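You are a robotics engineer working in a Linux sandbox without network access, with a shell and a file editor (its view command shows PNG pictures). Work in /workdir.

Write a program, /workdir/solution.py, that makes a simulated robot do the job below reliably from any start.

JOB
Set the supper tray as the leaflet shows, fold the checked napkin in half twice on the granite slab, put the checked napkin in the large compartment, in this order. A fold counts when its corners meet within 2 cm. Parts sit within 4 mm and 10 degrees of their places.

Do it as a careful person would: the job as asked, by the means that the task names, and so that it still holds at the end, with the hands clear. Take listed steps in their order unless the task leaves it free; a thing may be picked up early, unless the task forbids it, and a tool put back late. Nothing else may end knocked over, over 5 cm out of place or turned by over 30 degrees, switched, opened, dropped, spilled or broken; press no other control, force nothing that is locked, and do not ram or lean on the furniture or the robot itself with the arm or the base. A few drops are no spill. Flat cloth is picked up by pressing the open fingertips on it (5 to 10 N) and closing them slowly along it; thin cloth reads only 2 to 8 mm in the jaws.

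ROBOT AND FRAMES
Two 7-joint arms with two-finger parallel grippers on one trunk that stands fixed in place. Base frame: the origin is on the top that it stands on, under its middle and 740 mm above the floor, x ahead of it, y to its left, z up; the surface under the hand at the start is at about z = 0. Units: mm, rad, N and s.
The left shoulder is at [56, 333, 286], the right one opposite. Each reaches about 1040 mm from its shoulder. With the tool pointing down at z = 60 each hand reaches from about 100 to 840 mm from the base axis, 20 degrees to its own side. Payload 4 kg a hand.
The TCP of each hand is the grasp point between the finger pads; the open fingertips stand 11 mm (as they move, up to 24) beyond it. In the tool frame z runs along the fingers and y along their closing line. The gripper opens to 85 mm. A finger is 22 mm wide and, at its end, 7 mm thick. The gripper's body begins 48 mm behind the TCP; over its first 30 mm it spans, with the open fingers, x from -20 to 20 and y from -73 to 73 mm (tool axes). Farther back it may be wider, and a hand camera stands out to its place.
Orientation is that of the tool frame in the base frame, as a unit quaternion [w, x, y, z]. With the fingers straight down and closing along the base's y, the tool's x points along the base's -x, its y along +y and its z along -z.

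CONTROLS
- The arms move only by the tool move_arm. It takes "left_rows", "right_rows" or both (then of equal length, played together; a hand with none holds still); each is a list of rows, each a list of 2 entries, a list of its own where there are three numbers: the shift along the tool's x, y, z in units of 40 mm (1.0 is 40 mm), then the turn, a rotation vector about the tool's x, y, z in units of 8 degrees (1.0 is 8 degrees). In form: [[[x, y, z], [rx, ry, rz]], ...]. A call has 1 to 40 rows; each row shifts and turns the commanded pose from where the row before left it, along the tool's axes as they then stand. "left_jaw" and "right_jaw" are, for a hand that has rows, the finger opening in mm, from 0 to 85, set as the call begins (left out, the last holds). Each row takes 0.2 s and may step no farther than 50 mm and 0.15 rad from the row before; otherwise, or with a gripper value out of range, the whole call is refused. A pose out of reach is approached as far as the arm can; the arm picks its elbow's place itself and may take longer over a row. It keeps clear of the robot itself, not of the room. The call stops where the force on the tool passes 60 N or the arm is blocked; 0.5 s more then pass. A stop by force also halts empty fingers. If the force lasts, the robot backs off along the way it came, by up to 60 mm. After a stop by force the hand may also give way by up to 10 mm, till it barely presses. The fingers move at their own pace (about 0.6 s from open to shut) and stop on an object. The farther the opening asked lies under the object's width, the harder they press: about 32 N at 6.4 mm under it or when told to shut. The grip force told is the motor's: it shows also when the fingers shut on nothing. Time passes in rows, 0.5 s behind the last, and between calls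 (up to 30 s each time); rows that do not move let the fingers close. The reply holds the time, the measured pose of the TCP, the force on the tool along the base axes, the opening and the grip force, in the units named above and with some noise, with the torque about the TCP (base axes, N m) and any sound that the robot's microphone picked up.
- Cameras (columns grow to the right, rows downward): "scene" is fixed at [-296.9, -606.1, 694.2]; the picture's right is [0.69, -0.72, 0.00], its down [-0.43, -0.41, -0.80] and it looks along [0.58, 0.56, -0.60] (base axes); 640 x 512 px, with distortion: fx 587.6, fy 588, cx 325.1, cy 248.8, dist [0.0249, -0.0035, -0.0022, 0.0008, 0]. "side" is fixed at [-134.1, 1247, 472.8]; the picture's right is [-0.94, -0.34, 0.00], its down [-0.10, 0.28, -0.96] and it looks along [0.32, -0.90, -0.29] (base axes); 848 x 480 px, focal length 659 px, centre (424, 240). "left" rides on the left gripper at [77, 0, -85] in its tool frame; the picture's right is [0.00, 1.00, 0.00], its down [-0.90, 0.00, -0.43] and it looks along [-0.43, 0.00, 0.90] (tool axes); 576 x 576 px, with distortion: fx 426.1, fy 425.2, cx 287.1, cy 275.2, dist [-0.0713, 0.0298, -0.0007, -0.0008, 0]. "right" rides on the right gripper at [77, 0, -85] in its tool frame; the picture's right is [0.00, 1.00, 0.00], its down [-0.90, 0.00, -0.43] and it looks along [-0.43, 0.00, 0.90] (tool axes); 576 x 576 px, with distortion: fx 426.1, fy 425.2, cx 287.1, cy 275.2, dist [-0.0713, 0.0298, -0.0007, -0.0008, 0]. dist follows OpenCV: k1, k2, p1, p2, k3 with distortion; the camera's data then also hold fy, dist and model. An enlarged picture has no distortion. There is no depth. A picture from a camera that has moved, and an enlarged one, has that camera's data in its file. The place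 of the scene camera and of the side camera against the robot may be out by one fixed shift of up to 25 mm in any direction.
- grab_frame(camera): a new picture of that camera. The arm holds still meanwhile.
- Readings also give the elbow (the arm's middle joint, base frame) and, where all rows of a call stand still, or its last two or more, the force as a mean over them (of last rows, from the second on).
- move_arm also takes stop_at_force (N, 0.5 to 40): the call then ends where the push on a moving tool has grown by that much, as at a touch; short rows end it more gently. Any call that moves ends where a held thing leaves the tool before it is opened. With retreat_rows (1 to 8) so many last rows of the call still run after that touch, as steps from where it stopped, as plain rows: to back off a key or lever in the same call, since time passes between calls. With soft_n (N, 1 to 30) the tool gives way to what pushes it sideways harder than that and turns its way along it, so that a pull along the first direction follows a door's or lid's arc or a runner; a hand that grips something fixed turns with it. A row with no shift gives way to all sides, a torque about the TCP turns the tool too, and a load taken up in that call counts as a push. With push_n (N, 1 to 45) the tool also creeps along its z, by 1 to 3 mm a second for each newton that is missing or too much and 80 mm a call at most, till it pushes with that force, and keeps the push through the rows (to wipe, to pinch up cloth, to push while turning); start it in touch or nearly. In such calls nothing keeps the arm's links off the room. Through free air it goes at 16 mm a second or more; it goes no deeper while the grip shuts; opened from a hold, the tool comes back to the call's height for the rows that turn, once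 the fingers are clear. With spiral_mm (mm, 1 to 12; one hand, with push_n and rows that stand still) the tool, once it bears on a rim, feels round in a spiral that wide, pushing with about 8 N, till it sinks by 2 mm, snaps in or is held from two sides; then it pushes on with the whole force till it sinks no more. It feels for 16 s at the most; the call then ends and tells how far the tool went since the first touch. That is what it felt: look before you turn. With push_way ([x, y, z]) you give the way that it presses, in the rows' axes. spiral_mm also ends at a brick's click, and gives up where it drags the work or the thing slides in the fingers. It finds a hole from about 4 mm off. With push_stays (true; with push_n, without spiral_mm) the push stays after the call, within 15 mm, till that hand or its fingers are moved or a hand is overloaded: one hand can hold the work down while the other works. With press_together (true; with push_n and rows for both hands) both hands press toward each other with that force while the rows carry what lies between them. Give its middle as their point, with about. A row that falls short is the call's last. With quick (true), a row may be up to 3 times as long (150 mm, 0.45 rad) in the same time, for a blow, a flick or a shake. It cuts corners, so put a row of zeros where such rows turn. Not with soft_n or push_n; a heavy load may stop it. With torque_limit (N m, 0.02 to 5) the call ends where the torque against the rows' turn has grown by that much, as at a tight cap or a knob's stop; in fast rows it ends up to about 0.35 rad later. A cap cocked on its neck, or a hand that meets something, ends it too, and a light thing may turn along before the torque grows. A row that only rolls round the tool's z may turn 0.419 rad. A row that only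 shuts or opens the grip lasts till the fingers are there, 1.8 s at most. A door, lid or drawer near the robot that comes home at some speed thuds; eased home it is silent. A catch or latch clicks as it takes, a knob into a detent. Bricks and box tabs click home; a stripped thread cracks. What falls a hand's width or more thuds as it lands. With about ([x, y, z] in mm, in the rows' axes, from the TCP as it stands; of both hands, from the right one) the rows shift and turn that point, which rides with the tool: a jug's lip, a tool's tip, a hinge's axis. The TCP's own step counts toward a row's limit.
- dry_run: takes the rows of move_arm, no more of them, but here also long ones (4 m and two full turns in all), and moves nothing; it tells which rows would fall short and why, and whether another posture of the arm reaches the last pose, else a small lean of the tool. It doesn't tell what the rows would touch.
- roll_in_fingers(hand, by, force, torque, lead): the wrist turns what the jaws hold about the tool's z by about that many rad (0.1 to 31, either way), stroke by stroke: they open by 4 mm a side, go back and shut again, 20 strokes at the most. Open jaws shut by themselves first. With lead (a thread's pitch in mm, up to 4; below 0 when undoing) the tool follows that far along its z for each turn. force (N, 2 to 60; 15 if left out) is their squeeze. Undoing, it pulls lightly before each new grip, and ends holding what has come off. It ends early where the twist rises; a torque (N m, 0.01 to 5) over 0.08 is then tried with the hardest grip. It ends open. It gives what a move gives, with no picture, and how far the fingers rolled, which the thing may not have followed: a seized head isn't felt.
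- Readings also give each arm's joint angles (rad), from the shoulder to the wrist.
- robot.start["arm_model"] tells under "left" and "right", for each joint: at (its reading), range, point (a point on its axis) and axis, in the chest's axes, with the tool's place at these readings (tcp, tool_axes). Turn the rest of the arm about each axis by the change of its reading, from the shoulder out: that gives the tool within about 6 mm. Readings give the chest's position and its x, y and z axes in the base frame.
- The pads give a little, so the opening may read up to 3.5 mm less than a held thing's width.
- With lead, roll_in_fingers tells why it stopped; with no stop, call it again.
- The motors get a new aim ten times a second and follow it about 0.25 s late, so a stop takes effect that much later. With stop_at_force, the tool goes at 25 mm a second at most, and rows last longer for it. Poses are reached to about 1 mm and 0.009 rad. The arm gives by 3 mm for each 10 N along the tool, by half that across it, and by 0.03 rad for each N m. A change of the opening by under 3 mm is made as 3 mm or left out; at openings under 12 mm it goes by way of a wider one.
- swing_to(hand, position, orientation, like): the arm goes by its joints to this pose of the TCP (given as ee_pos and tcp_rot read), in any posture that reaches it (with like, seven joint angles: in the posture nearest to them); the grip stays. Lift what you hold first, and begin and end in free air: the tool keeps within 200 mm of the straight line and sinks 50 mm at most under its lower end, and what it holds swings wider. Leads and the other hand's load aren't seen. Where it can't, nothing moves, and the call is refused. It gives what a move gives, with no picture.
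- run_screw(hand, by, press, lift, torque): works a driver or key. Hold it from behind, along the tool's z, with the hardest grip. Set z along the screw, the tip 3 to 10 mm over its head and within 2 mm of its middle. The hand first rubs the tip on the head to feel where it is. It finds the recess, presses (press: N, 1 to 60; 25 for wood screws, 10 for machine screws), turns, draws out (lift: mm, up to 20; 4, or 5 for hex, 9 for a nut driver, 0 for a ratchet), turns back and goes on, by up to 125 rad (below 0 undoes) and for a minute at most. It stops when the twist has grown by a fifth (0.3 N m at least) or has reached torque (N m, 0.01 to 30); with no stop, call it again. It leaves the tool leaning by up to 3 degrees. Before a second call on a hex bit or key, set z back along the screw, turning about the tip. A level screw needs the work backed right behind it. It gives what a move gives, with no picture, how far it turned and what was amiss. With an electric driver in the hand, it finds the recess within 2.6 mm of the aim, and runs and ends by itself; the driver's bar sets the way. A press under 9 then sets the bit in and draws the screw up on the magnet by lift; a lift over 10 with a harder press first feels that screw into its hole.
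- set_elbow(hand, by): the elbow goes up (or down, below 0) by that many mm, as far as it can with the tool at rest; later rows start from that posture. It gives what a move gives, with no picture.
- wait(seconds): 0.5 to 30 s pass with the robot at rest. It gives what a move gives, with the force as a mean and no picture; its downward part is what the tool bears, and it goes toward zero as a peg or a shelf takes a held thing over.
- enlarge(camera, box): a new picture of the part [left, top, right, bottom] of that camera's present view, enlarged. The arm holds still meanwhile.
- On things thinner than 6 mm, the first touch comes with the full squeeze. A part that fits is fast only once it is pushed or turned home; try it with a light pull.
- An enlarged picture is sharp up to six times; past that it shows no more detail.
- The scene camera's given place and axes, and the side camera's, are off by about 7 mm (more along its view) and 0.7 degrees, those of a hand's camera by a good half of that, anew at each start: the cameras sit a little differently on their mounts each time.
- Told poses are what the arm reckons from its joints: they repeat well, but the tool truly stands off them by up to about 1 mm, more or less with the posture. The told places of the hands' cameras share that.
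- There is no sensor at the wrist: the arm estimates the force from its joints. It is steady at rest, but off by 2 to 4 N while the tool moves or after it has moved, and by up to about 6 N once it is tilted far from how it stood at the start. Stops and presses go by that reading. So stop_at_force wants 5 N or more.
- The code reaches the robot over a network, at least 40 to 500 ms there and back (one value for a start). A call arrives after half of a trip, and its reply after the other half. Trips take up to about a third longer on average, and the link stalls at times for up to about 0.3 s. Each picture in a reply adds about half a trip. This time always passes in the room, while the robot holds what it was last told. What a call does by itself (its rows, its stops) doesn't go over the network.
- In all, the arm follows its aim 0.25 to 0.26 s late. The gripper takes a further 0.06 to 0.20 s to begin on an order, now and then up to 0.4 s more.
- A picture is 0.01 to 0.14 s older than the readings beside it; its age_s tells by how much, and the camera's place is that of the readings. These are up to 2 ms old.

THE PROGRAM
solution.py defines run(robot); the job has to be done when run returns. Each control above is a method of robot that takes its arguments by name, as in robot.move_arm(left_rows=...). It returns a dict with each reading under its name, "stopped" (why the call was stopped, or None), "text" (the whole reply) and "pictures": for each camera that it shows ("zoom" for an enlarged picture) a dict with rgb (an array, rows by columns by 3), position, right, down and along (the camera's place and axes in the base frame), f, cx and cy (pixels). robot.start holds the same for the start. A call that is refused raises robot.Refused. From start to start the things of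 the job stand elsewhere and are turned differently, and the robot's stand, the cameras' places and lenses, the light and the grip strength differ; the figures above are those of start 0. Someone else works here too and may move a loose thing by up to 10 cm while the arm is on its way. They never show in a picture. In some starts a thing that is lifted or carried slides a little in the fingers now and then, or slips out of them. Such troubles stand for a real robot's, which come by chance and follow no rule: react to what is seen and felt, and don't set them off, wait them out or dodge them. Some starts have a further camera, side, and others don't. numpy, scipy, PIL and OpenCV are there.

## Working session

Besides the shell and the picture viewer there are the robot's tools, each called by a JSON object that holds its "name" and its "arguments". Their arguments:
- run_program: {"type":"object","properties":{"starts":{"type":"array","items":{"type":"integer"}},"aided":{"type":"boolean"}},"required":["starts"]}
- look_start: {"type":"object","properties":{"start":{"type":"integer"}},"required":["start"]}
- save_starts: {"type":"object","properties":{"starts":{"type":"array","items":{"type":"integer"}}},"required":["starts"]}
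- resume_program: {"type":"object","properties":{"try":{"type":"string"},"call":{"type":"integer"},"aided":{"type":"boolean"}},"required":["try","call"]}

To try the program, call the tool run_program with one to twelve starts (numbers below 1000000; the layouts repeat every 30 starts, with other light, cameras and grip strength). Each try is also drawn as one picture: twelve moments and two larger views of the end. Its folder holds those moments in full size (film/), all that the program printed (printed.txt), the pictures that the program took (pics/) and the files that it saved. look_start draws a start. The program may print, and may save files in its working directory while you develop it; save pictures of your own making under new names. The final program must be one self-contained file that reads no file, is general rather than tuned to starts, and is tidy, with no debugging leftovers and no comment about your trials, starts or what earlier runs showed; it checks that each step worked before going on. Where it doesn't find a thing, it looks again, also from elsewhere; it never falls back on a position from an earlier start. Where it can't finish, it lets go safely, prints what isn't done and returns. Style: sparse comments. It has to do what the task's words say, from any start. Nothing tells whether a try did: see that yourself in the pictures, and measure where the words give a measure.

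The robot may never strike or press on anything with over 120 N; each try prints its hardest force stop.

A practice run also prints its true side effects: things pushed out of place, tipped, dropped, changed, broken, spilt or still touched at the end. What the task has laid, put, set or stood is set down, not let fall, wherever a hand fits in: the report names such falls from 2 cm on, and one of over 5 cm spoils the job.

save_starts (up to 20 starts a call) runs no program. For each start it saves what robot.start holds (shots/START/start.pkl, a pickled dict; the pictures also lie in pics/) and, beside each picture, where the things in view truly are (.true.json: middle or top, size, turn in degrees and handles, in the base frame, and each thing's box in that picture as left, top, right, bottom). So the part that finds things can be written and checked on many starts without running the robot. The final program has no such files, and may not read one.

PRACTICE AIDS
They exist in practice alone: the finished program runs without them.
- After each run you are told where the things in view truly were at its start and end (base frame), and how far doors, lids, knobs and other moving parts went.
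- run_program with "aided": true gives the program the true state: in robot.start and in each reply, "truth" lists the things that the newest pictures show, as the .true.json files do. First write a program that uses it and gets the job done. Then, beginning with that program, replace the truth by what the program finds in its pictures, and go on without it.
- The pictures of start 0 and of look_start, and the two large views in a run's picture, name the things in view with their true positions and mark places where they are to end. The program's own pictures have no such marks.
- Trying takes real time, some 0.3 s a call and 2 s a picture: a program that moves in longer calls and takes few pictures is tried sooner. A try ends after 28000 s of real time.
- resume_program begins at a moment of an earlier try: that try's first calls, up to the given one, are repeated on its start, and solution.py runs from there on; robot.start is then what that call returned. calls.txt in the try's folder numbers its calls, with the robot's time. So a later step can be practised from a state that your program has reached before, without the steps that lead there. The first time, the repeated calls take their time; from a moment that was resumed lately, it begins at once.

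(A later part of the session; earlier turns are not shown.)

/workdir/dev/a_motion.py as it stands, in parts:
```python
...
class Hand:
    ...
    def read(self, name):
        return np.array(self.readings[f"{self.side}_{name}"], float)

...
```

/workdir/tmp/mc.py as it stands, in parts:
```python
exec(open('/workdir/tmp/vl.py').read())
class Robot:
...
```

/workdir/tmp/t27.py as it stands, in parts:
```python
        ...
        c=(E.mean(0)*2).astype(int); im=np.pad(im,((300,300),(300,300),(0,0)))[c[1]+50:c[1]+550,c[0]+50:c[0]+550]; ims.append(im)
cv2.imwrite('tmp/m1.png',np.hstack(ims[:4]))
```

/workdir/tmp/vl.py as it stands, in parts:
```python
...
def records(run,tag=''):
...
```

{"name": "run_program", "arguments": {"starts": [5462,5478,5483,5471,5491,5497], "aided": true}}

```text
start 5462: the program crashed; ended at 426 s after 182 calls; force stops 0; side effects: none; picture: runs/028_start5462/film.png
truly, at the start (base frame, mm): soup cup middle [270.0, 428.0, 34.0], turned -118.0 degrees; soup cup cover middle [388.0, 401.0, 17.0], turned -88.0 degrees; salt pot middle [488.0, 572.0, 27.0], turned 119.0 degrees; pepper pot middle [584.0, 579.0, 27.0], turned -162.0 degrees; relish dish middle [500.0, 486.0, 16.0], turned -52.0 degrees; beech soup spoon middle [170.0, 454.0, 7.0], turned -52.0 degrees; checked napkin middle [371.0, -170.0, 8.0], its own corners [[209.0, 2.0, 9.0], [202.0, -322.0, 9.0], [525.0, -335.0, 9.0], [532.0, -12.0, 9.0]], 100% lying open; granite slab top [371.0, -169.0, 8.0], turned -91.0 degrees; large compartment top [301.0, 232.0, 6.0], turned -91.0 degrees; supper tray middle [357.0, 201.0, 9.0], turned -91.0 degrees; empanada middle [422.0, 695.0, 23.0], turned -88.0 degrees; leaflet middle [646.0, 247.0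, 133.0], turned -91.0 degrees; empanada middle [340.0, 696.0, 23.0], turned -97.0 degrees; walnut board middle [340.0, 696.0, 6.0], turned -91.0 degrees; empanada middle [258.0, 698.0, 23.0], turned -86.0 degrees
truly, at the end (base frame, mm): soup cup middle [459.0, 282.0, 40.0], turned -149.0 degrees; soup cup cover middle [458.0, 282.0, 84.0], turned -107.0 degrees; salt pot middle [339.0, 374.0, 15.0], turned -40.0 degrees; pepper pot middle [584.0, 579.0, 27.0], turned -162.0 degrees; relish dish middle [459.0, 198.0, 22.0], turned -85.0 degrees; beech soup spoon middle [170.0, 454.0, 7.0], turned -52.0 degrees; checked napkin middle [371.0, -170.0, 8.0], its own corners [[209.0, 2.0, 9.0], [202.0, -322.0, 9.0], [525.0, -335.0, 9.0], [532.0, -12.0, 9.0]], 100% lying open; granite slab top [371.0, -169.0, 8.0], turned -91.0 degrees; large compartment top [298.0, 222.0, 6.0], turned -90.0 degrees; empanada middle [422.0, 695.0, 23.0], turned -88.0 degrees; empanada middle [340.0, 696.0, 23.0], turned -97.0 degrees; walnut board middle [340.0, 696.0, 6.0], turned -91.0 degrees; white pizza box inner wall middle [352.0, 834.0, 2.0], turned to 0.0 degrees (shut 90.0, open 0.0); empanada middle [258.0, 698.0, 23.0], turned -86.0 degrees; white pizza box wall top middle [352.0, 861.0, 2.0], turned to -0.0 degrees (shut 90.0, open 0.0); white pizza box right front ear middle [468.0, 885.0, 2.0], turned to -0.0 degrees (shut 90.0, open 0.0)
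truly, parts that move: white pizza box inner wall turns from 90 (shut) to 0 (open) degrees: 0 at the start, 0 to 0 on the way, 0 at the end; white pizza box wall top turns from 90 (shut) to 0 (open) degrees: -0 at the start, -0 to -0 on the way, -0 at the end; white pizza box right front ear turns from 90 (shut) to 0 (open) degrees: -0 at the start, -0 to -0 on the way, -0 at the end; white pizza box front wall turns from 90 (shut) to 0 (open) degrees: -0 at the start, -0 to -0 on the way, -0 at the end
Traceback (most recent call last):
  File "solution.py", line 1444, in run
    for part in T.parts: T.set_part(part)
                         ~~~~~~~~~~^^^^^^
  File "solution.py", line 1261, in set_part
    raise Trouble(f"the {part.name} doesn't sit in its place")
<run_path>.Trouble: the salt doesn't sit in its place

start 5478: the program ran to its end; ended at 342 s after 150 calls; force stops 0; side effects: none; picture: runs/028_start5478/film.png
truly, at the start (base frame, mm): soup cup middle [207.0, 328.0, 34.0], turned -82.0 degrees; soup cup cover middle [355.0, 345.0, 17.0], turned -91.0 degrees; salt pot middle [494.0, 542.0, 27.0], turned 135.0 degrees; pepper pot middle [522.0, 461.0, 27.0], turned -80.0 degrees; relish dish middle [453.0, 375.0, 16.0], turned -82.0 degrees; beech soup spoon middle [167.0, 442.0, 7.0], turned -54.0 degrees; checked napkin middle [371.0, -241.0, 8.0], its own corners [[209.0, -69.0, 9.0], [202.0, -392.0, 9.0], [525.0, -406.0, 9.0], [532.0, -82.0, 9.0]], 100% lying open; granite slab top [371.0, -240.0, 8.0], turned -91.0 degrees; large compartment top [301.0, 161.0, 6.0], turned -91.0 degrees; leaflet middle [646.0, 176.0, 133.0], turned -91.0 degrees; supper tray middle [357.0, 130.0, 9.0], turned -91.0 degrees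; empanada middle [422.0, 624.0, 23.0], turned -88.0 degrees; empanada middle [340.0, 626.0, 23.0], turned -97.0 degrees; walnut board middle [340.0, 626.0, 6.0], turned -91.0 degrees
truly, at the end (base frame, mm): soup cup middle [469.0, 220.0, 40.0], turned -96.0 degrees; soup cup cover middle [468.0, 220.0, 84.0], turned -110.0 degrees; salt pot middle [444.0, 75.0, 33.0], turned 27.0 degrees; pepper pot middle [484.0, 26.0, 33.0], turned -91.0 degrees; relish dish middle [466.0, 137.0, 22.0], turned -113.0 degrees; beech soup spoon middle [296.0, 30.0, 13.0], turned -93.0 degrees; checked napkin middle [371.0, -241.0, 8.0], its own corners [[209.0, -69.0, 9.0], [202.0, -392.0, 9.0], [525.0, -406.0, 9.0], [532.0, -82.0, 9.0]], 100% lying open; granite slab top [371.0, -240.0, 8.0], turned -91.0 degrees; large compartment top [305.0, 167.0, 6.0], turned -92.0 degrees; supper tray middle [360.0, 135.0, 9.0], turned -92.0 degrees; leaflet middle [646.0, 176.0, 133.0], turned -91.0 degrees
truly, parts that move: white pizza box inner wall turns from 90 (shut) to 0 (open) degrees: 0 at the start, 0 to 0 on the way, 0 at the end; white pizza box right front ear turns from 90 (shut) to 0 (open) degrees: -0 at the start, -0 to -0 on the way, -0 at the end; white pizza box wall top turns from 90 (shut) to 0 (open) degrees: -0 at the start, -0 to -0 on the way, -0 at the end; white pizza box front wall turns from 90 (shut) to 0 (open) degrees: -0 at the start, -0 to -0 on the way, -0 at the end; white pizza box left front ear turns from 90 (shut) to 0 (open) degrees: -0 at the start, -0 to -0 on the way, -0 at the end

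start 5483: the program crashed; ended at 332 s after 185 calls; force stops 0; side effects: none; picture: runs/028_start5483/film.png
truly, at the start (base frame, mm): soup cup middle [100.0, 68.0, 34.0], turned -82.0 degrees; soup cup cover middle [263.0, 34.0, 17.0], turned -61.0 degrees; salt pot middle [514.0, 137.0, 27.0], turned 87.0 degrees; pepper pot middle [450.0, 173.0, 27.0], turned 61.0 degrees; relish dish middle [419.0, 83.0, 16.0], turned -73.0 degrees; beech soup spoon middle [273.0, 144.0, 7.0], turned -67.0 degrees; checked napkin middle [371.0, -524.0, 8.0], its own corners [[209.0, -352.0, 9.0], [202.0, -675.0, 9.0], [525.0, -689.0, 9.0], [532.0, -365.0, 9.0]], 100% lying open; granite slab top [371.0, -523.0, 8.0], turned -91.0 degrees; large compartment top [301.0, -122.0, 6.0], turned -91.0 degrees; leaflet middle [646.0, -107.0, 133.0], turned -91.0 degrees; supper tray middle [357.0, -152.0, 9.0], turned -91.0 degrees
truly, at the end (base frame, mm): soup cup middle [464.0, -67.0, 40.0], turned -134.0 degrees; soup cup cover middle [464.0, -66.0, 84.0], turned -91.0 degrees; salt pot middle [441.0, -211.0, 33.0], turned 28.0 degrees; pepper pot middle [483.0, -259.0, 33.0], turned 30.0 degrees; relish dish middle [463.0, -149.0, 22.0], turned -92.0 degrees; beech soup spoon middle [275.0, 6.0, 7.0], turned -87.0 degrees; checked napkin middle [371.0, -524.0, 8.0], its own corners [[209.0, -352.0, 9.0], [202.0, -675.0, 9.0], [525.0, -689.0, 9.0], [532.0, -365.0, 9.0]], 100% lying open; granite slab top [371.0, -523.0, 8.0], turned -91.0 degrees; large compartment top [301.0, -122.0, 6.0], turned -91.0 degrees; supper tray middle [357.0, -152.0, 9.0], turned -91.0 degrees; empanada middle [258.0, 344.0, 23.0], turned -86.0 degrees; empanada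 middle [340.0, 343.0, 23.0], turned -97.0 degrees; walnut board middle [340.0, 343.0, 6.0], turned -91.0 degrees; empanada middle [422.0, 342.0, 23.0], turned -88.0 degrees; leaflet middle [646.0, -107.0, 133.0], turned -91.0 degrees
truly, parts that move: white pizza box inner wall turns from 90 (shut) to 0 (open) degrees: 0 at the start, 0 to 0 on the way, 0 at the end; white pizza box wall top turns from 90 (shut) to 0 (open) degrees: -0 at the start, -0 to -0 on the way, -0 at the end
Traceback (most recent call last):
  File "solution.py", line 1444, in run
    for part in T.parts: T.set_part(part)
                         ~~~~~~~~~~^^^^^^
  File "solution.py", line 1261, in set_part
    raise Trouble(f"the {part.name} doesn't sit in its place")
<run_path>.Trouble: the spoon doesn't sit in its place

start 5471: the program ran to its end; ended at 343 s after 145 calls; force stops 0; side effects: none; picture: runs/028_start5471/film.png
truly, at the start (base frame, mm): soup cup middle [253.0, 339.0, 34.0], turned -119.0 degrees; soup cup cover middle [339.0, 319.0, 17.0], turned -109.0 degrees; salt pot middle [505.0, 434.0, 27.0], turned -8.0 degrees; pepper pot middle [489.0, 507.0, 27.0], turned -145.0 degrees; relish dish middle [418.0, 375.0, 16.0], turned -66.0 degrees; beech soup spoon middle [153.0, 444.0, 7.0], turned -118.0 degrees; checked napkin middle [371.0, -241.0, 8.0], its own corners [[209.0, -69.0, 9.0], [202.0, -392.0, 9.0], [525.0, -406.0, 9.0], [532.0, -82.0, 9.0]], 100% lying open; granite slab top [371.0, -240.0, 8.0], turned -91.0 degrees; large compartment top [301.0, 161.0, 6.0], turned -91.0 degrees; leaflet middle [646.0, 176.0, 133.0], turned -91.0 degrees; supper tray middle [357.0, 130.0, 9.0], turned -91.0 degrees; empanada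 middle [422.0, 624.0, 23.0], turned -88.0 degrees; empanada middle [340.0, 626.0, 23.0], turned -97.0 degrees; walnut board middle [340.0, 626.0, 6.0], turned -91.0 degrees
truly, at the end (base frame, mm): soup cup middle [461.0, 216.0, 40.0], turned -138.0 degrees; soup cup cover middle [461.0, 216.0, 84.0], turned -133.0 degrees; salt pot middle [441.0, 72.0, 33.0], turned -91.0 degrees; pepper pot middle [482.0, 25.0, 33.0], turned 148.0 degrees; relish dish middle [460.0, 134.0, 22.0], turned -97.0 degrees; beech soup spoon middle [293.0, 24.0, 13.0], turned -91.0 degrees; checked napkin middle [371.0, -241.0, 8.0], its own corners [[209.0, -69.0, 9.0], [202.0, -392.0, 9.0], [525.0, -406.0, 9.0], [532.0, -82.0, 9.0]], 100% lying open; granite slab top [371.0, -240.0, 8.0], turned -91.0 degrees; large compartment top [300.0, 161.0, 6.0], turned -91.0 degrees; supper tray middle [356.0, 130.0, 9.0], turned -91.0 degrees; leaflet middle [646.0, 176.0, 133.0], turned -91.0 degrees
truly, parts that move: white pizza box inner wall turns from 90 (shut) to 0 (open) degrees: 0 at the start, 0 to 0 on the way, 0 at the end; white pizza box wall top turns from 90 (shut) to 0 (open) degrees: -0 at the start, -0 to -0 on the way, -0 at the end; white pizza box front wall turns from 90 (shut) to 0 (open) degrees: -0 at the start, -0 to -0 on the way, -0 at the end

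start 5491: the program ran to its end; ended at 416 s after 152 calls; force stops 0; side effects: none; picture: runs/028_start5491/film.png
truly, at the start (base frame, mm): soup cup middle [119.0, -215.0, 34.0], turned -61.0 degrees; soup cup cover middle [304.0, -238.0, 17.0], turned -103.0 degrees; salt pot middle [503.0, -54.0, 27.0], turned 155.0 degrees; pepper pot middle [505.0, -152.0, 27.0], turned -71.0 degrees; relish dish middle [434.0, -202.0, 16.0], turned -82.0 degrees; beech soup spoon middle [233.0, -122.0, 7.0], turned -121.0 degrees; checked napkin middle [371.0, -806.0, 8.0], its own corners [[209.0, -634.0, 9.0], [202.0, -958.0, 9.0], [525.0, -972.0, 9.0], [532.0, -648.0, 9.0]], 100% lying open; granite slab top [371.0, -806.0, 8.0], turned -91.0 degrees; large compartment top [301.0, -404.0, 6.0], turned -91.0 degrees; empanada middle [340.0, 60.0, 23.0], turned -97.0 degrees; empanada middle [422.0, 59.0, 23.0], turned -88.0 degrees; walnut board middle [340.0, 60.0, 6.0], turned -91.0 degrees; empanada middle [258.0, 61.0, 23.0], turned -86.0 degrees; supper tray middle [357.0, -435.0, 9.0], turned -91.0 degrees; leaflet middle [646.0, -390.0, 133.0], turned -91.0 degrees; white pizza box inner wall middle [352.0, 198.0, 2.0], turned to 0.0 degrees (shut 90.0, open 0.0)
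truly, at the end (base frame, mm): soup cup middle [466.0, -345.0, 40.0], turned -152.0 degrees; soup cup cover middle [465.0, -345.0, 84.0], turned -126.0 degrees; salt pot middle [444.0, -491.0, 33.0], turned 149.0 degrees; pepper pot middle [486.0, -537.0, 33.0], turned -90.0 degrees; relish dish middle [466.0, -427.0, 22.0], turned -149.0 degrees; beech soup spoon middle [300.0, -537.0, 13.0], turned -91.0 degrees; checked napkin middle [371.0, -806.0, 8.0], its own corners [[209.0, -634.0, 9.0], [202.0, -958.0, 9.0], [525.0, -972.0, 9.0], [532.0, -648.0, 9.0]], 100% lying open; granite slab top [371.0, -806.0, 8.0], turned -91.0 degrees; large compartment top [304.0, -400.0, 6.0], turned -91.0 degrees; supper tray middle [360.0, -431.0, 9.0], turned -91.0 degrees; leaflet middle [646.0, -390.0, 133.0], turned -91.0 degrees
truly, parts that move: white pizza box inner wall turns from 90 (shut) to 0 (open) degrees: 0 at the start, 0 to 0 on the way, 0 at the end; white pizza box wall top turns from 90 (shut) to 0 (open) degrees: -0 at the start, -0 to -0 on the way, -0 at the end; white pizza box front wall turns from 90 (shut) to 0 (open) degrees: -0 at the start, -0 to -0 on the way, -0 at the end; white pizza box right front ear turns from 90 (shut) to 0 (open) degrees: -0 at the start, -0 to -0 on the way, -0 at the end

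start 5497: the program ran to its end; ended at 343 s after 143 calls; force stops 0; side effects: none; picture: runs/028_start5497/film.png
truly, at the start (base frame, mm): soup cup middle [195.0, 393.0, 34.0], turned -91.0 degrees; soup cup cover middle [359.0, 448.0, 17.0], turned -61.0 degrees; salt pot middle [471.0, 526.0, 27.0], turned -104.0 degrees; pepper pot middle [545.0, 609.0, 27.0], turned -119.0 degrees; relish dish middle [511.0, 457.0, 16.0], turned -95.0 degrees; beech soup spoon middle [264.0, 553.0, 7.0], turned -97.0 degrees; checked napkin middle [407.0, -135.0, 8.0], its own corners [[244.0, 37.0, 9.0], [237.0, -286.0, 9.0], [560.0, -300.0, 9.0], [567.0, 24.0, 9.0]], 100% lying open; granite slab top [406.0, -134.0, 8.0], turned -91.0 degrees; large compartment top [336.0, 267.0, 6.0], turned -91.0 degrees; leaflet middle [682.0, 282.0, 133.0], turned -91.0 degrees; supper tray middle [392.0, 236.0, 9.0], turned -91.0 degrees; empanada middle [457.0, 730.0, 23.0], turned -88.0 degrees; empanada middle [375.0, 732.0, 23.0], turned -97.0 degrees; walnut board middle [375.0, 732.0, 6.0], turned -91.0 degrees; empanada middle [293.0, 733.0, 23.0], turned -86.0 degrees
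truly, at the end (base frame, mm): soup cup middle [497.0, 324.0, 40.0], turned -116.0 degrees; soup cup cover middle [497.0, 324.0, 84.0], turned -85.0 degrees; salt pot middle [476.0, 177.0, 33.0], turned -90.0 degrees; pepper pot middle [518.0, 131.0, 33.0], turned 147.0 degrees; relish dish middle [496.0, 240.0, 22.0], turned -118.0 degrees; beech soup spoon middle [332.0, 129.0, 13.0], turned -91.0 degrees; checked napkin middle [407.0, -135.0, 8.0], its own corners [[244.0, 37.0, 9.0], [237.0, -286.0, 9.0], [560.0, -300.0, 9.0], [567.0, 24.0, 9.0]], 100% lying open; granite slab top [406.0, -134.0, 8.0], turned -91.0 degrees; large compartment top [336.0, 267.0, 6.0], turned -91.0 degrees; supper tray middle [392.0, 237.0, 9.0], turned -91.0 degrees; leaflet middle [682.0, 282.0, 133.0], turned -91.0 degrees
truly, parts that move: white pizza box inner wall turns from 90 (shut) to 0 (open) degrees: 0 at the start, 0 to 0 on the way, 0 at the end; white pizza box wall top turns from 90 (shut) to 0 (open) degrees: -0 at the start, -0 to -0 on the way, -0 at the end; white pizza box front wall turns from 90 (shut) to 0 (open) degrees: -0 at the start, -0 to -0 on the way, -0 at the end; white pizza box right front ear turns from 90 (shut) to 0 (open) degrees: -0 at the start, -0 to -0 on the way, -0 at the end
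```

```bash
cd /workdir; for s in 5462 5483 5478 5491 5471 5497; do echo == $s; grep LOC runs/028_start$s/log.txt | grep -v "LOC survey\|LOC use" | cut -c5-150 | uniq | head -26; done
```

```text
== 5462
see_tray  [0. 0. 0.] #36
sits cup (True, 'off', array([-0.7,  0.7]), 'true', (array([-1.5,  1.8,  0. ]), 0, -150.0)) #42
sits cover (True, 'off', array([-0.9,  0.1]), 'true', (array([-1.8,  1.2,  0. ]), 0, -108.0)) #58
sits dish (True, 'off', array([-0.8, -0.3]), 'true', (array([-1.1,  0.8,  0. ]), 0, -86.0)) #74
stopped stopped in row 18 (left hand): the held thing left the tool; the commanded pose is now the measured one
moved soup cup [ 461.  290.   40. -150.    0.] [ 459.  282.   40. -149.    0.] call 83 move_arm [374.7 315.8  88.5]
moved soup cup cover [ 460.  290.   84. -108.    0.] [ 458.  282.   84. -107.    0.] call 83 move_arm [374.7 315.8  88.5]
moved relish dish [460. 206.  22. -86.   0.] [459. 198.  22. -85.   0.] call 83 move_arm [374.7 315.8  88.5]
moved supper tray [356. 202.   9. -91.   0.] [355. 193.   9. -90.   0.] call 83 move_arm [374.7 315.8  88.5]
put salt False #85
trouble in look_for the salt wasn't found
take salt (False, 53.9, array([ 76.4, 340.3,   6. ])) #131
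take salt (False, 53.9, array([ 78.1, 338.9,  11.3])) #137
take salt (False, 53.9, array([ 78.1, 337.7,  10.2])) #141
take salt (False, 53.9, array([ 77.3, 337.6,  12.2])) #145
take salt (False, 53.9, array([ 78.3, 337.7,  10.6])) #149
take salt (False, 53.9, array([ 86.5, 334.6,   8.6])) #153
take salt (False, 53.9, array([ 89.3, 324.7,   9.5])) #159
take salt (False, 53.9, array([ 78.3, 337.4,  11.2])) #182
== 5483
moved soup cup [100.  68.  34. -82.   0.] [102.  70.  34. -83.   0.] call 30 move_arm [139.7  69.7  66. ]
sits cup (True, 'off', array([ 1.1, -1.3]), 'true', (array([ 0.5, -0.2,  0. ]), 0, -134.0)) #38
moved soup cup cover [263.  34.  17. -61.   0.] [259.  64.  17. -61.   0.] call 42 move_arm [262.4  34.6  86. ]
take cover (False, 44.8, array([ 1.4, -0.3,  0. ])) #43
sits cover (True, 'off', array([-0.5,  0.6]), 'true', (array([-0.6,  2.2,  0. ]), 0, -91.0)) #59
sits dish (True, 'off', array([0.2, 0. ]), 'true', (array([-0.1,  0.8,  0. ]), 0, -92.0)) #75
stopped stopped in row 3 (right hand): it sank and bears again, or is held from two sides; the commanded pose is now the measured one
spiral ['the right tool went since the first touch: [-1.6, -1.1, -6.0]']
sits salt (True, 'off', array([-1.7,  0.2]), 'true', (array([-1. ,  0.5,  0. ]), 0, 28.0)) #92
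sits pepper (True, 'off', array([-1.7,  1.2]), 'true', (array([-0.1,  0.2,  0. ]), 0, 30.0)) #109
stopped stopped in row 13 (right hand): the held thing left the tool; the commanded pose is now the measured one
put spoon False #122
take spoon (False, 30.0, array([ 1.5, -0.4,  0. ])) #129
take spoon (False, 30.8, array([ 1. , -0.4,  0. ])) #136
take spoon (False, 30.4, array([ 1.1, -0.4,  0. ])) #143
take spoon (False, 30.4, array([ 1.4, -0.5,  0. ])) #150
take spoon (False, 30.4, array([ 1. , -0.3,  0. ])) #157
take spoon (False, 30.8, array([ 1.4, -0.3,  0. ])) #164
take spoon (False, 29.6, array([ 1.5, -0.3,  0. ])) #171
take spoon (False, 30.0, array([ 1.3, -0.4,  0. ])) #178
take spoon (False, 30.4, array([ 1.3, -0.4,  0. ])) #185
== 5478
stopped stopped in row 3 (left hand): it sank and bears again, or is held from two sides; the commanded pose is now the measured one
spiral ['the left tool went since the first touch: [2.0, -0.8, -5.6]']
sits cup (True, 'off', array([-0.5, -1.5]), 'true', (array([-0.5, -0.2,  0. ]), 0, -94.0)) #43
sits cover (True, 'off', array([-1.2,  0.2]), 'true', (array([-2.1,  1.4,  0. ]), 0, -108.0)) #63
sits dish (True, 'off', array([0.7, 0.4]), 'true', (array([-0.1,  0.8,  0. ]), 0, -112.0)) #79
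stopped stopped in row 21 (left hand): the held thing left the tool; the commanded pose is now the measured one
put salt False #90
moved soup cup [462. 216.  40. -94.   0.] [469. 220.  40. -96.   0.] call 98 move_arm [399.4 290.8  41.4]
moved soup cup cover [ 461.  216.   84. -108.    0.] [ 468.  220.   84. -110.    0.] call 98 move_arm [399.4 290.8  41.4]
moved relish dish [ 462.  134.   22. -112.    0.] [ 466.  137.   22. -113.    0.] call 98 move_arm [399.4 290.8  41.4]
moved supper tray [357. 130.   9. -91.   0.] [360. 135.   9. -92.   0.] call 98 move_arm [399.4 290.8  41.4]
see_tray  [ 2.2  4.4 -0.1] #100
see_tray  [ 3.5  4.2 -0.9] #106
sits salt (True, 'off', array([-0. ,  1.6]), 'true', (array([0.1, 1. , 0. ]), 0, 27.0)) #106
sits pepper (True, 'off', array([-1.9,  1.1]), 'true', (array([-0.3,  0.4,  0. ]), 0, -91.0)) #122
moved beech soup spoon [167. 442.   7. -54.   0.] [227. 441.   7. -55.   0.] call 129 move_arm [171.6 443.7  66.2]
take spoon (False, 30.1, array([-63. ,   0.3,   0. ])) #130
moved beech soup spoon [229. 441.   7. -55.   0.] [253. 442.   7. -55.   0.] call 131 move_arm [212.9 468.6 229.6]
sits spoon (True, 'off', array([-0.1,  0.2]), 'true', (array([ 0.7, -0.2,  0. ]), 0, -93.0)) #148
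done 341.9
== 5491
spiral ['the right tool went since the first touch: [2.3, -2.7, -6.3]']
sits cup (True, 'off', array([-0.9, -1.3]), 'true', (array([-0.5, -0.2,  0. ]), 0, -152.0)) #43
sits cover (True, 'off', array([-0.2,  0.7]), 'true', (array([0.3, 2.1, 0. ]), 0, -126.0)) #59
moved relish dish [ 434. -202.   16.  -82.    0.] [ 443. -126.   16.  -78.    0.] call 62 move_arm [ 433.8 -203.5   82.7]
take dish (False, 71.9, array([-0.6,  1.8,  0. ])) #63
sits dish (True, 'off', array([1. , 0.2]), 'true', (array([0.9, 0.8, 0. ]), 0, -149.0)) #79
spiral ['the right tool went since the first touch: [2.8, 1.4, -0.1]']
moved soup cup [ 463. -348.   40. -152.    0.] [ 465. -345.   40. -152.    0.] call 92 move_arm [ 445.3 -491.4   48.1]
moved soup cup cover [ 463. -347.   84. -126.    0.] [ 465. -345.   84. -126.    0.] call 92 move_arm [ 445.3 -491.4   48.1]
moved relish dish [ 463. -430.   22. -149.    0.] [ 465. -427.   22. -150.    0.] call 92 move_arm [ 445.3 -491.4   48.1]
moved supper tray [ 357. -434.    9.  -91.    0.] [ 359. -431.    9.  -91.    0.] call 92 move_arm [ 445.3 -491.4   48.1]
see_tray  [ 1.9  2.4 -0.2] #96
sits salt (False, 'off', array([ 2.9, -1.6]), 'true', (array([1. , 0.5, 0. ]), 0, 153.0)) #96
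put salt False #96
sits salt (True, 'off', array([-1.2, -1.5]), 'true', (array([-1. , -0.5,  0. ]), 0, 149.0)) #113
sits pepper (True, 'off', array([-1.8,  1.2]), 'true', (array([-0.1,  1.2,  0. ]), 0, -90.0)) #130
sits spoon (True, 'off', array([1.8, 0.1]), 'true', (array([ 2.9, -0.1,  0. ]), 0, -91.0)) #150
done 415.5
== 5471
sits cup (True, 'off', array([-1. , -1.2]), 'true', (array([-1.5, -0.2,  0. ]), 0, -138.0)) #41
moved soup cup cover [ 339.  319.   17. -109.    0.] [ 304.  379.   17. -105.    0.] call 47 move_arm [341.6 319.7  44.8]
take cover (False, 44.4, array([ 34.2, -59.7,   0. ])) #49
sits cover (True, 'off', array([-0.7,  0.4]), 'true', (array([-0.5,  1. ,  0. ]), 0, -133.0)) #67
sits dish (True, 'off', array([-0.6, -0.4]), 'true', (array([-1.1,  0.8,  0. ]), 0, -97.0)) #83
sits salt (True, 'off', array([-0.4,  1.3]), 'true', (array([0. , 1.5, 0. ]), 0, -91.0)) #99
sits pepper (True, 'off', array([-1.7,  1.5]), 'true', (array([-0.1,  2.2,  0. ]), 0, 148.0)) #115
refused swing_to it found no way there; nothing moved
trouble in travel the arm can't swing there
trouble in take the arm can't swing there
sits spoon (True, 'off', array([-1.3,  0.2]), 'true', (array([-0.1, -0.1,  0. ]), 0, -91.0)) #139
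done 342.6
== 5497
sits cup (True, 'off', array([-0.7,  0.5]), 'true', (array([-1.5,  0.8,  0. ]), 0, -116.0)) #45
sits cover (True, 'off', array([-0.3,  0.2]), 'true', (array([-0.8,  0.3,  0. ]), 0, -85.0)) #61
sits dish (True, 'off', array([-0.4, -1. ]), 'true', (array([-1.1, -0.2,  0. ]), 0, -118.0)) #77
sits salt (True, 'off', array([-1. , -1.1]), 'true', (array([-1. , -0.5,  0. ]), 0, -90.0)) #95
take pepper (False, 54.2, array([ 0.3, -1.6,  0. ])) #101
sits pepper (True, 'off', array([-2. ,  1.2]), 'true', (array([-0.1,  1.2,  0. ]), 0, 147.0)) #120
see_tray  [0. 0. 0.] #133
sits spoon (True, 'off', array([ 1.8, -1.2]), 'true', (array([ 2.9, -2.1,  0. ]), 0, -91.0)) #141
done 342.5
```

```bash
cd /workdir; grep -n -B3 -A4 "held thing left" runs/028_start5462/log.txt | cut -c1-260 | head -12; echo; grep -n -B2 -A4 "held thing left" runs/028_start5478/log.txt | cut -c1-260 | head -9; echo;  grep -n -B2 -A12 "held thing left" runs/028_start5483/log.txt | cut -c1-260 | head -18; grep -h "held thing left" runs/0*/log.txt | grep -v ^LOC | cut -c1-170 | tail -20
cat > tmp/t29.py <<'EOF'
exec(open('/workdir/tmp/vl.py').read())
ims=[]
for run,calls in (('028_start5462',(80,88)),('028_start5483',(120,128)),('028_start5478',(91,97))):
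  for r in records(run):
    if calls[0]<=r['call']<=calls[1]: im=cv2.imread(r['file']); cv2.putText(im,'%s %s %d'%(run[-4:],r['tag'],r['call']),(5,20),0,.6,(0,0,255),2); ims.append(cv2.resize(im,(480,480)))
ims+=[np.zeros_like(ims[0])]*8
cv2.imwrite('tmp/m1.png',np.vstack([np.hstack(ims[:4]),np.hstack(ims[4:8])]))
EOF
python tmp/t29.py
```

```text
59-179.9 move_arm left {'left_rows': 1} -> [488.3, 571.8, 104.4] F [0.5, -3.3, 1.5] T [0.39, -0.02, 0.06] gap 54.5 0.0 q [0.06, 0.83, 0.98, 1.66, -0.77, 1.08, -1.98]  real 1.0
60-183.4 move_arm left {'left_rows': 14, 'stop_at_force': 8} -> [488.3, 571.7, 37.0] F [-0.6, -2.0, 1.3] T [0.3, -0.07, 0.22] gap 54.5 0.0 q [0.01, 0.93, 0.89, 1.72, -0.88, 0.94, -1.9]  real 3.8
61-185.3 move_arm left {'left_rows': 1, 'left_jaw': 0.0} -> [488.4, 571.7, 37.1] F [-1.1, -2.1, 1.8] T [0.3, -0.12, 0.21] gap 30.7 24.8 q [0.01, 0.93, 0.89, 1.72, -0.88, 0.94, -1.9]  real 2.0
62:189.5 move_arm left {'left_rows': 32} -> [374.7, 315.8, 88.5] F [-1.0, -0.3, 0.4] T [0.04, -0.01, 0.03] gap 0.0 19.0 q [0.66, 0.5, 0.83, 2.26, -0.65, 0.64, -1.63] ['stopped in row 18 (left hand): the held thing left the tool; the commanded pose is now the m
63:LOC stopped stopped in row 18 (left hand): the held thing left the tool; the commanded pose is now the measured one
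64-LOC moved soup cup [ 461.  290.   40. -150.    0.] [ 459.  282.   40. -149.    0.] call 83 move_arm [374.7 315.8  88.5]
65-LOC moved soup cup cover [ 460.  290.   84. -108.    0.] [ 458.  282.   84. -107.    0.] call 83 move_arm [374.7 315.8  88.5]
66-LOC moved relish dish [460. 206.  22. -86.   0.] [459. 198.  22. -85.   0.] call 83 move_arm [374.7 315.8  88.5]
67-LOC moved supper tray [356. 202.   9. -91.   0.] [355. 193.   9. -90.   0.] call 83 move_arm [374.7 315.8  88.5]

66-211.7 move_arm left {'left_rows': 14, 'stop_at_force': 8} -> [492.5, 542.3, 36.8] F [-2.4, -0.3, -0.5] T [-0.09, -0.32, -0.08] gap 53.9 0.0 q [-0.28, 0.76, 0.29, 1.73, -0.31, 0.69, 1.28]  real 3.1
67-213.6 move_arm left {'left_rows': 1, 'left_jaw': 0.0} -> [493.2, 541.9, 37.4] F [-1.5, -1.3, -0.5] T [0.07, -0.29, -0.02] gap 31.9 26.8 q [-0.27, 0.76, 0.28, 1.73, -0.31, 0.69, 1.28]  real 2.1
68:218.1 move_arm left {'left_rows': 34} -> [367.4, 233.1, 88.5] F [-2.1, 1.6, 0.0] T [-0.48, -0.23, -0.23] gap 0.0 21.1 q [0.31, 0.41, 0.01, 2.22, -0.01, 0.52, 1.44] ['stopped in row 21 (left hand): the held thing left the tool; the commanded pose is now the 
69:LOC stopped stopped in row 21 (left hand): the held thing left the tool; the commanded pose is now the measured one
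70-219.4 move_arm left {'left_rows': 1, 'left_jaw': 54.0} -> [367.5, 232.8, 88.6] F [-2.2, 2.4, -0.1] T [-0.77, -0.24, -0.36] gap 53.9 0.1 q [0.31, 0.41, 0.01, 2.22, -0.01, 0.52, 1.45]  real 1.2
71-220.8 move_arm left {'left_rows': 4} -> [367.4, 233.5, 159.2] F [-2.9, 0.0, -1.9] T [-0.14, -0.44, -0.06] gap 53.9 0.1 q [0.3, 0.25, 0.0, 2.12, -0.0, 0.77, 1.44]  real 1.3
72-LOC put salt False #90
73-223.1 move_arm left {'left_rows': 6, 'left_jaw': 85.0} -> [367.9, 287.4, 235.1] F [-1.2, 0.3, -0.7] T [-0.36, -0.35, -0.06] gap 84.9 0.1 q [-0.02, 0.1, 0.09, 2.04, -0.28, 1.05, 1.82]  real 2.2

90-242.1 move_arm right {'right_rows': 8, 'stop_at_force': 8} -> [276.7, 144.8, 27.4] F [-0.7, 0.8, 1.8] T [-0.16, -0.34, 0.17] gap 29.6 0.0 q [0.68, 1.11, -0.78, 1.3, 0.54, 1.17, 2.1]  real 2.4
91-243.4 move_arm right {'right_rows': 1, 'right_jaw': 0.0} -> [276.7, 144.8, 27.6] F [-0.7, 0.5, 2.1] T [-0.14, -0.34, 0.17] gap 12.4 34.5 q [0.68, 1.11, -0.78, 1.3, 0.54, 1.17, 2.1]  real 1.4
92:246.3 move_arm right {'right_rows': 24} -> [287.0, -37.5, 61.6] F [-0.3, 1.5, -0.1] T [-0.12, -0.08, 0.16] gap 0.0 28.7 q [0.29, 0.85, -0.83, 1.84, 0.55, 0.96, 2.13] ['stopped in row 13 (right hand): the held thing left the tool; the commanded pose is now t
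93:LOC stopped stopped in row 13 (right hand): the held thing left the tool; the commanded pose is now the measured one
94-247.5 move_arm right {'right_rows': 1, 'right_jaw': 30.0} -> [287.1, -37.8, 61.7] F [-0.7, 1.7, 0.8] T [-0.18, -0.18, 0.18] gap 30.0 0.1 q [0.29, 0.85, -0.83, 1.84, 0.55, 0.96, 2.14]  real 1.9
95-248.9 move_arm right {'right_rows': 4} -> [287.4, -37.4, 132.4] F [-0.6, 1.4, 0.5] T [-0.19, -0.28, 0.2] gap 30.0 0.2 q [0.24, 0.74, -0.93, 1.78, 0.45, 1.12, 2.19]  real 1.3
96-LOC put spoon False #122
97-251.4 move_arm right {'right_rows': 6, 'right_jaw': 85.0} -> [331.0, -11.4, 235.1] F [-0.8, 0.7, 1.3] T [-0.17, -0.33, 0.24] gap 85.2 0.1 q [0.26, 0.7, -1.0, 1.46, 0.43, 1.48, 2.39]  real 2.3
98-254.7 move_arm right {'right_rows': 6, 'right_jaw': 30.0} -> [277.8, 7.1, 65.2] F [-1.4, 1.1, 2.3] T [-0.26, -0.36, 0.24] gap 30.0 0.1 q [0.36, 0.84, -0.79, 1.8, 0.45, 0.9, 1.88]  real 2.3
99-255.7 move_arm right {'right_rows': 1} -> [280.9, 6.0, 65.8] F [-1.9, 0.6, 1.5] T [-0.25, -0.56, -0.07] gap 30.0 0.0 q [0.36, 0.84, -0.78, 1.8, 0.45, 0.9, 1.88]  real 2.8
100-257.6 move_arm right {'right_rows': 8, 'stop_at_force': 8} -> [280.7, 6.0, 43.3] F [-0.3, 0.8, 3.3] T [-0.22, -0.34, 0.05] gap 30.0 0.1 q [0.37, 0.88, -0.76, 1.8, 0.48, 0.86, 1.87] ["stopped in row 7 (right hand): the force on the tool changed by as much a
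101-258.6 move_arm right {'right_rows': 2} -> [280.0, 6.0, 66.3] F [-1.8, 1.4, -0.3] T [-0.32, -0.17, -0.01] gap 30.0 0.1 q [0.35, 0.84, -0.79, 1.8, 0.45, 0.9, 1.88]  real 1.4
102-LOC take spoon (False, 30.0, array([ 1.5, -0.4,  0. ])) #129
103-260.5 move_arm right {'right_rows': 6, 'right_jaw': 85.0} -> [331.7, 5.5, 228.8] F [-0.4, 1.3, 0.2] T [-0.33, -0.27, 0.17] gap 85.2 0.1 q [0.24, 0.66, -0.92, 1.49, 0.3, 1.35, 1.98]  real 1.7
104-263.6 move_arm right {'right_rows': 6, 'right_jaw': 30.0} -> [277.9, 6.2, 65.2] F [-0.4, 1.3, 2.6] T [-0.48, -0.56, 0.06] gap 30.8 0.0 q [0.36, 0.84, -0.8, 1.8, 0.46, 0.9, 1.86]  real 2.9
105-264.8 move_arm right {'right_rows': 1} -> [280.0, 5.5, 66.5] F [-0.8, 1.3, 1.3] T [-0.28, -0.53, 0.11] gap 30.8 0.1 q [0.35, 0.85, -0.8, 1.79, 0.46, 0.91, 1.87]  real 0.9
42.8 move_arm right {'right_rows': 8} -> [409.9, -668.5, 78.1] F [0.4, -1.1, -0.6] gap 0.0 31.4 q [-1.28, 0.9, -0.89, 1.64, 0.79, 1.03, 1.82] ['stopped in row 3 (right ha
19.3 move_arm right {'right_rows': 15} -> [363.9, -690.0, 64.9] F [-1.0, -2.1, 1.2] gap 0.0 26.8 q [0.35, 1.16, 1.0, 2.28, -0.31, -0.19, -1.16] ['stopped in row 13 (right
14.3 move_arm right {'right_rows': 7} -> [346.6, -623.4, 58.2] F [-1.1, 0.1, -1.5] gap 0.0 17.2 q [-1.4, 0.71, -0.52, 2.5, -0.02, -0.53, -0.97] ['stopped in row 3 (right 
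11.0 move_arm right {'right_rows': 13} -> [424.9, -690.1, 80.2] F [0.0, -0.4, 0.7] gap 0.0 31.1 q [-1.36, 0.71, -0.55, 2.16, -0.06, -0.17, -0.9] ['stopped in row 9 (right
13.8 move_arm right {'right_rows': 27} -> [314.4, -864.6, 61.2] F [0.8, -0.3, -2.5] gap 0.0 23.4 q [-0.37, 1.06, 0.68, 1.53, 0.34, 0.66, -0.22] ['stopped in row 11 (right
49.3 move_arm right {'right_rows': 11} -> [464.2, -762.3, 69.1] F [-0.3, 2.3, 1.2] gap 0.0 15.2 q [-0.21, 0.97, 0.54, 1.45, 0.28, 0.77, -0.13] ['stopped in row 8 (right h
16.3 move_arm right {'right_rows': 13} -> [282.8, -904.9, 53.4] F [-1.7, -1.7, -1.7] gap 0.0 20.7 q [-0.78, 0.86, 0.4, 1.62, 0.21, 0.39, 0.51] ['stopped in row 6 (right h
146.3 move_arm right {'right_rows': 2, 'push_n': 12, 'right_jaw': 20.0} -> [513.5, -696.3, 33.0] F [1.2, 1.2, 1.0] T [-0.01, 0.16, -0.11] gap 18.9 0.1 q [-0.76, 0.98, -0.
95.7 move_arm right {'right_rows': 2, 'push_n': 7, 'right_jaw': 16.0} -> [415.7, -655.1, 34.4] F [-2.3, -1.4, 1.2] T [0.21, -0.23, 0.09] gap 16.0 0.0 q [-1.38, 1.17, -1.2
62.9 move_arm right {'right_rows': 2, 'push_n': 7, 'right_jaw': 16.0} -> [252.4, -603.0, 34.0] F [-2.2, -1.7, 1.7] T [0.3, -0.27, 0.16] gap 15.6 0.0 q [-0.97, 0.57, -0.02
77.5 move_arm right {'right_rows': 27} -> [394.6, -654.8, 96.8] F [0.6, -0.5, -1.0] T [-0.08, 0.07, 0.03] gap 0.0 20.4 q [-1.08, 0.68, -0.47, 1.73, 0.38, 0.83, 1.99] ['st
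106.0 move_arm right {'right_rows': 2} -> [263.7, 33.8, 77.3] F [1.7, 0.0, -2.1] T [-0.16, 0.27, -0.01] gap 0.0 28.8 q [0.87, 0.6, -0.27, 1.92, 0.25, 0.65, 1.86] ['stoppe
244.9 move_arm right {'right_rows': 2} -> [276.0, 145.7, 62.4] F [0.7, 0.8, -1.6] T [-0.18, 0.09, 0.09] gap 0.0 30.6 q [0.68, 1.06, -0.79, 1.28, 0.51, 1.23, 2.09] ['stopp
140.6 move_arm left {'left_rows': 15} -> [363.2, 250.4, 116.6] F [-1.5, 0.3, -0.9] T [-0.17, -0.17, -0.21] gap 0.0 21.2 q [0.06, 0.34, -0.25, 2.2, 0.15, 0.62, -0.63] ['st
189.5 move_arm left {'left_rows': 32} -> [374.7, 315.8, 88.5] F [-1.0, -0.3, 0.4] T [0.04, -0.01, 0.03] gap 0.0 19.0 q [0.66, 0.5, 0.83, 2.26, -0.65, 0.64, -1.63] ['stopp
218.1 move_arm left {'left_rows': 34} -> [367.4, 233.1, 88.5] F [-2.1, 1.6, 0.0] T [-0.48, -0.23, -0.23] gap 0.0 21.1 q [0.31, 0.41, 0.01, 2.22, -0.01, 0.52, 1.44] ['stop
246.3 move_arm right {'right_rows': 24} -> [287.0, -37.5, 61.6] F [-0.3, 1.5, -0.1] T [-0.12, -0.08, 0.16] gap 0.0 28.7 q [0.29, 0.85, -0.83, 1.84, 0.55, 0.96, 2.13] ['st
```

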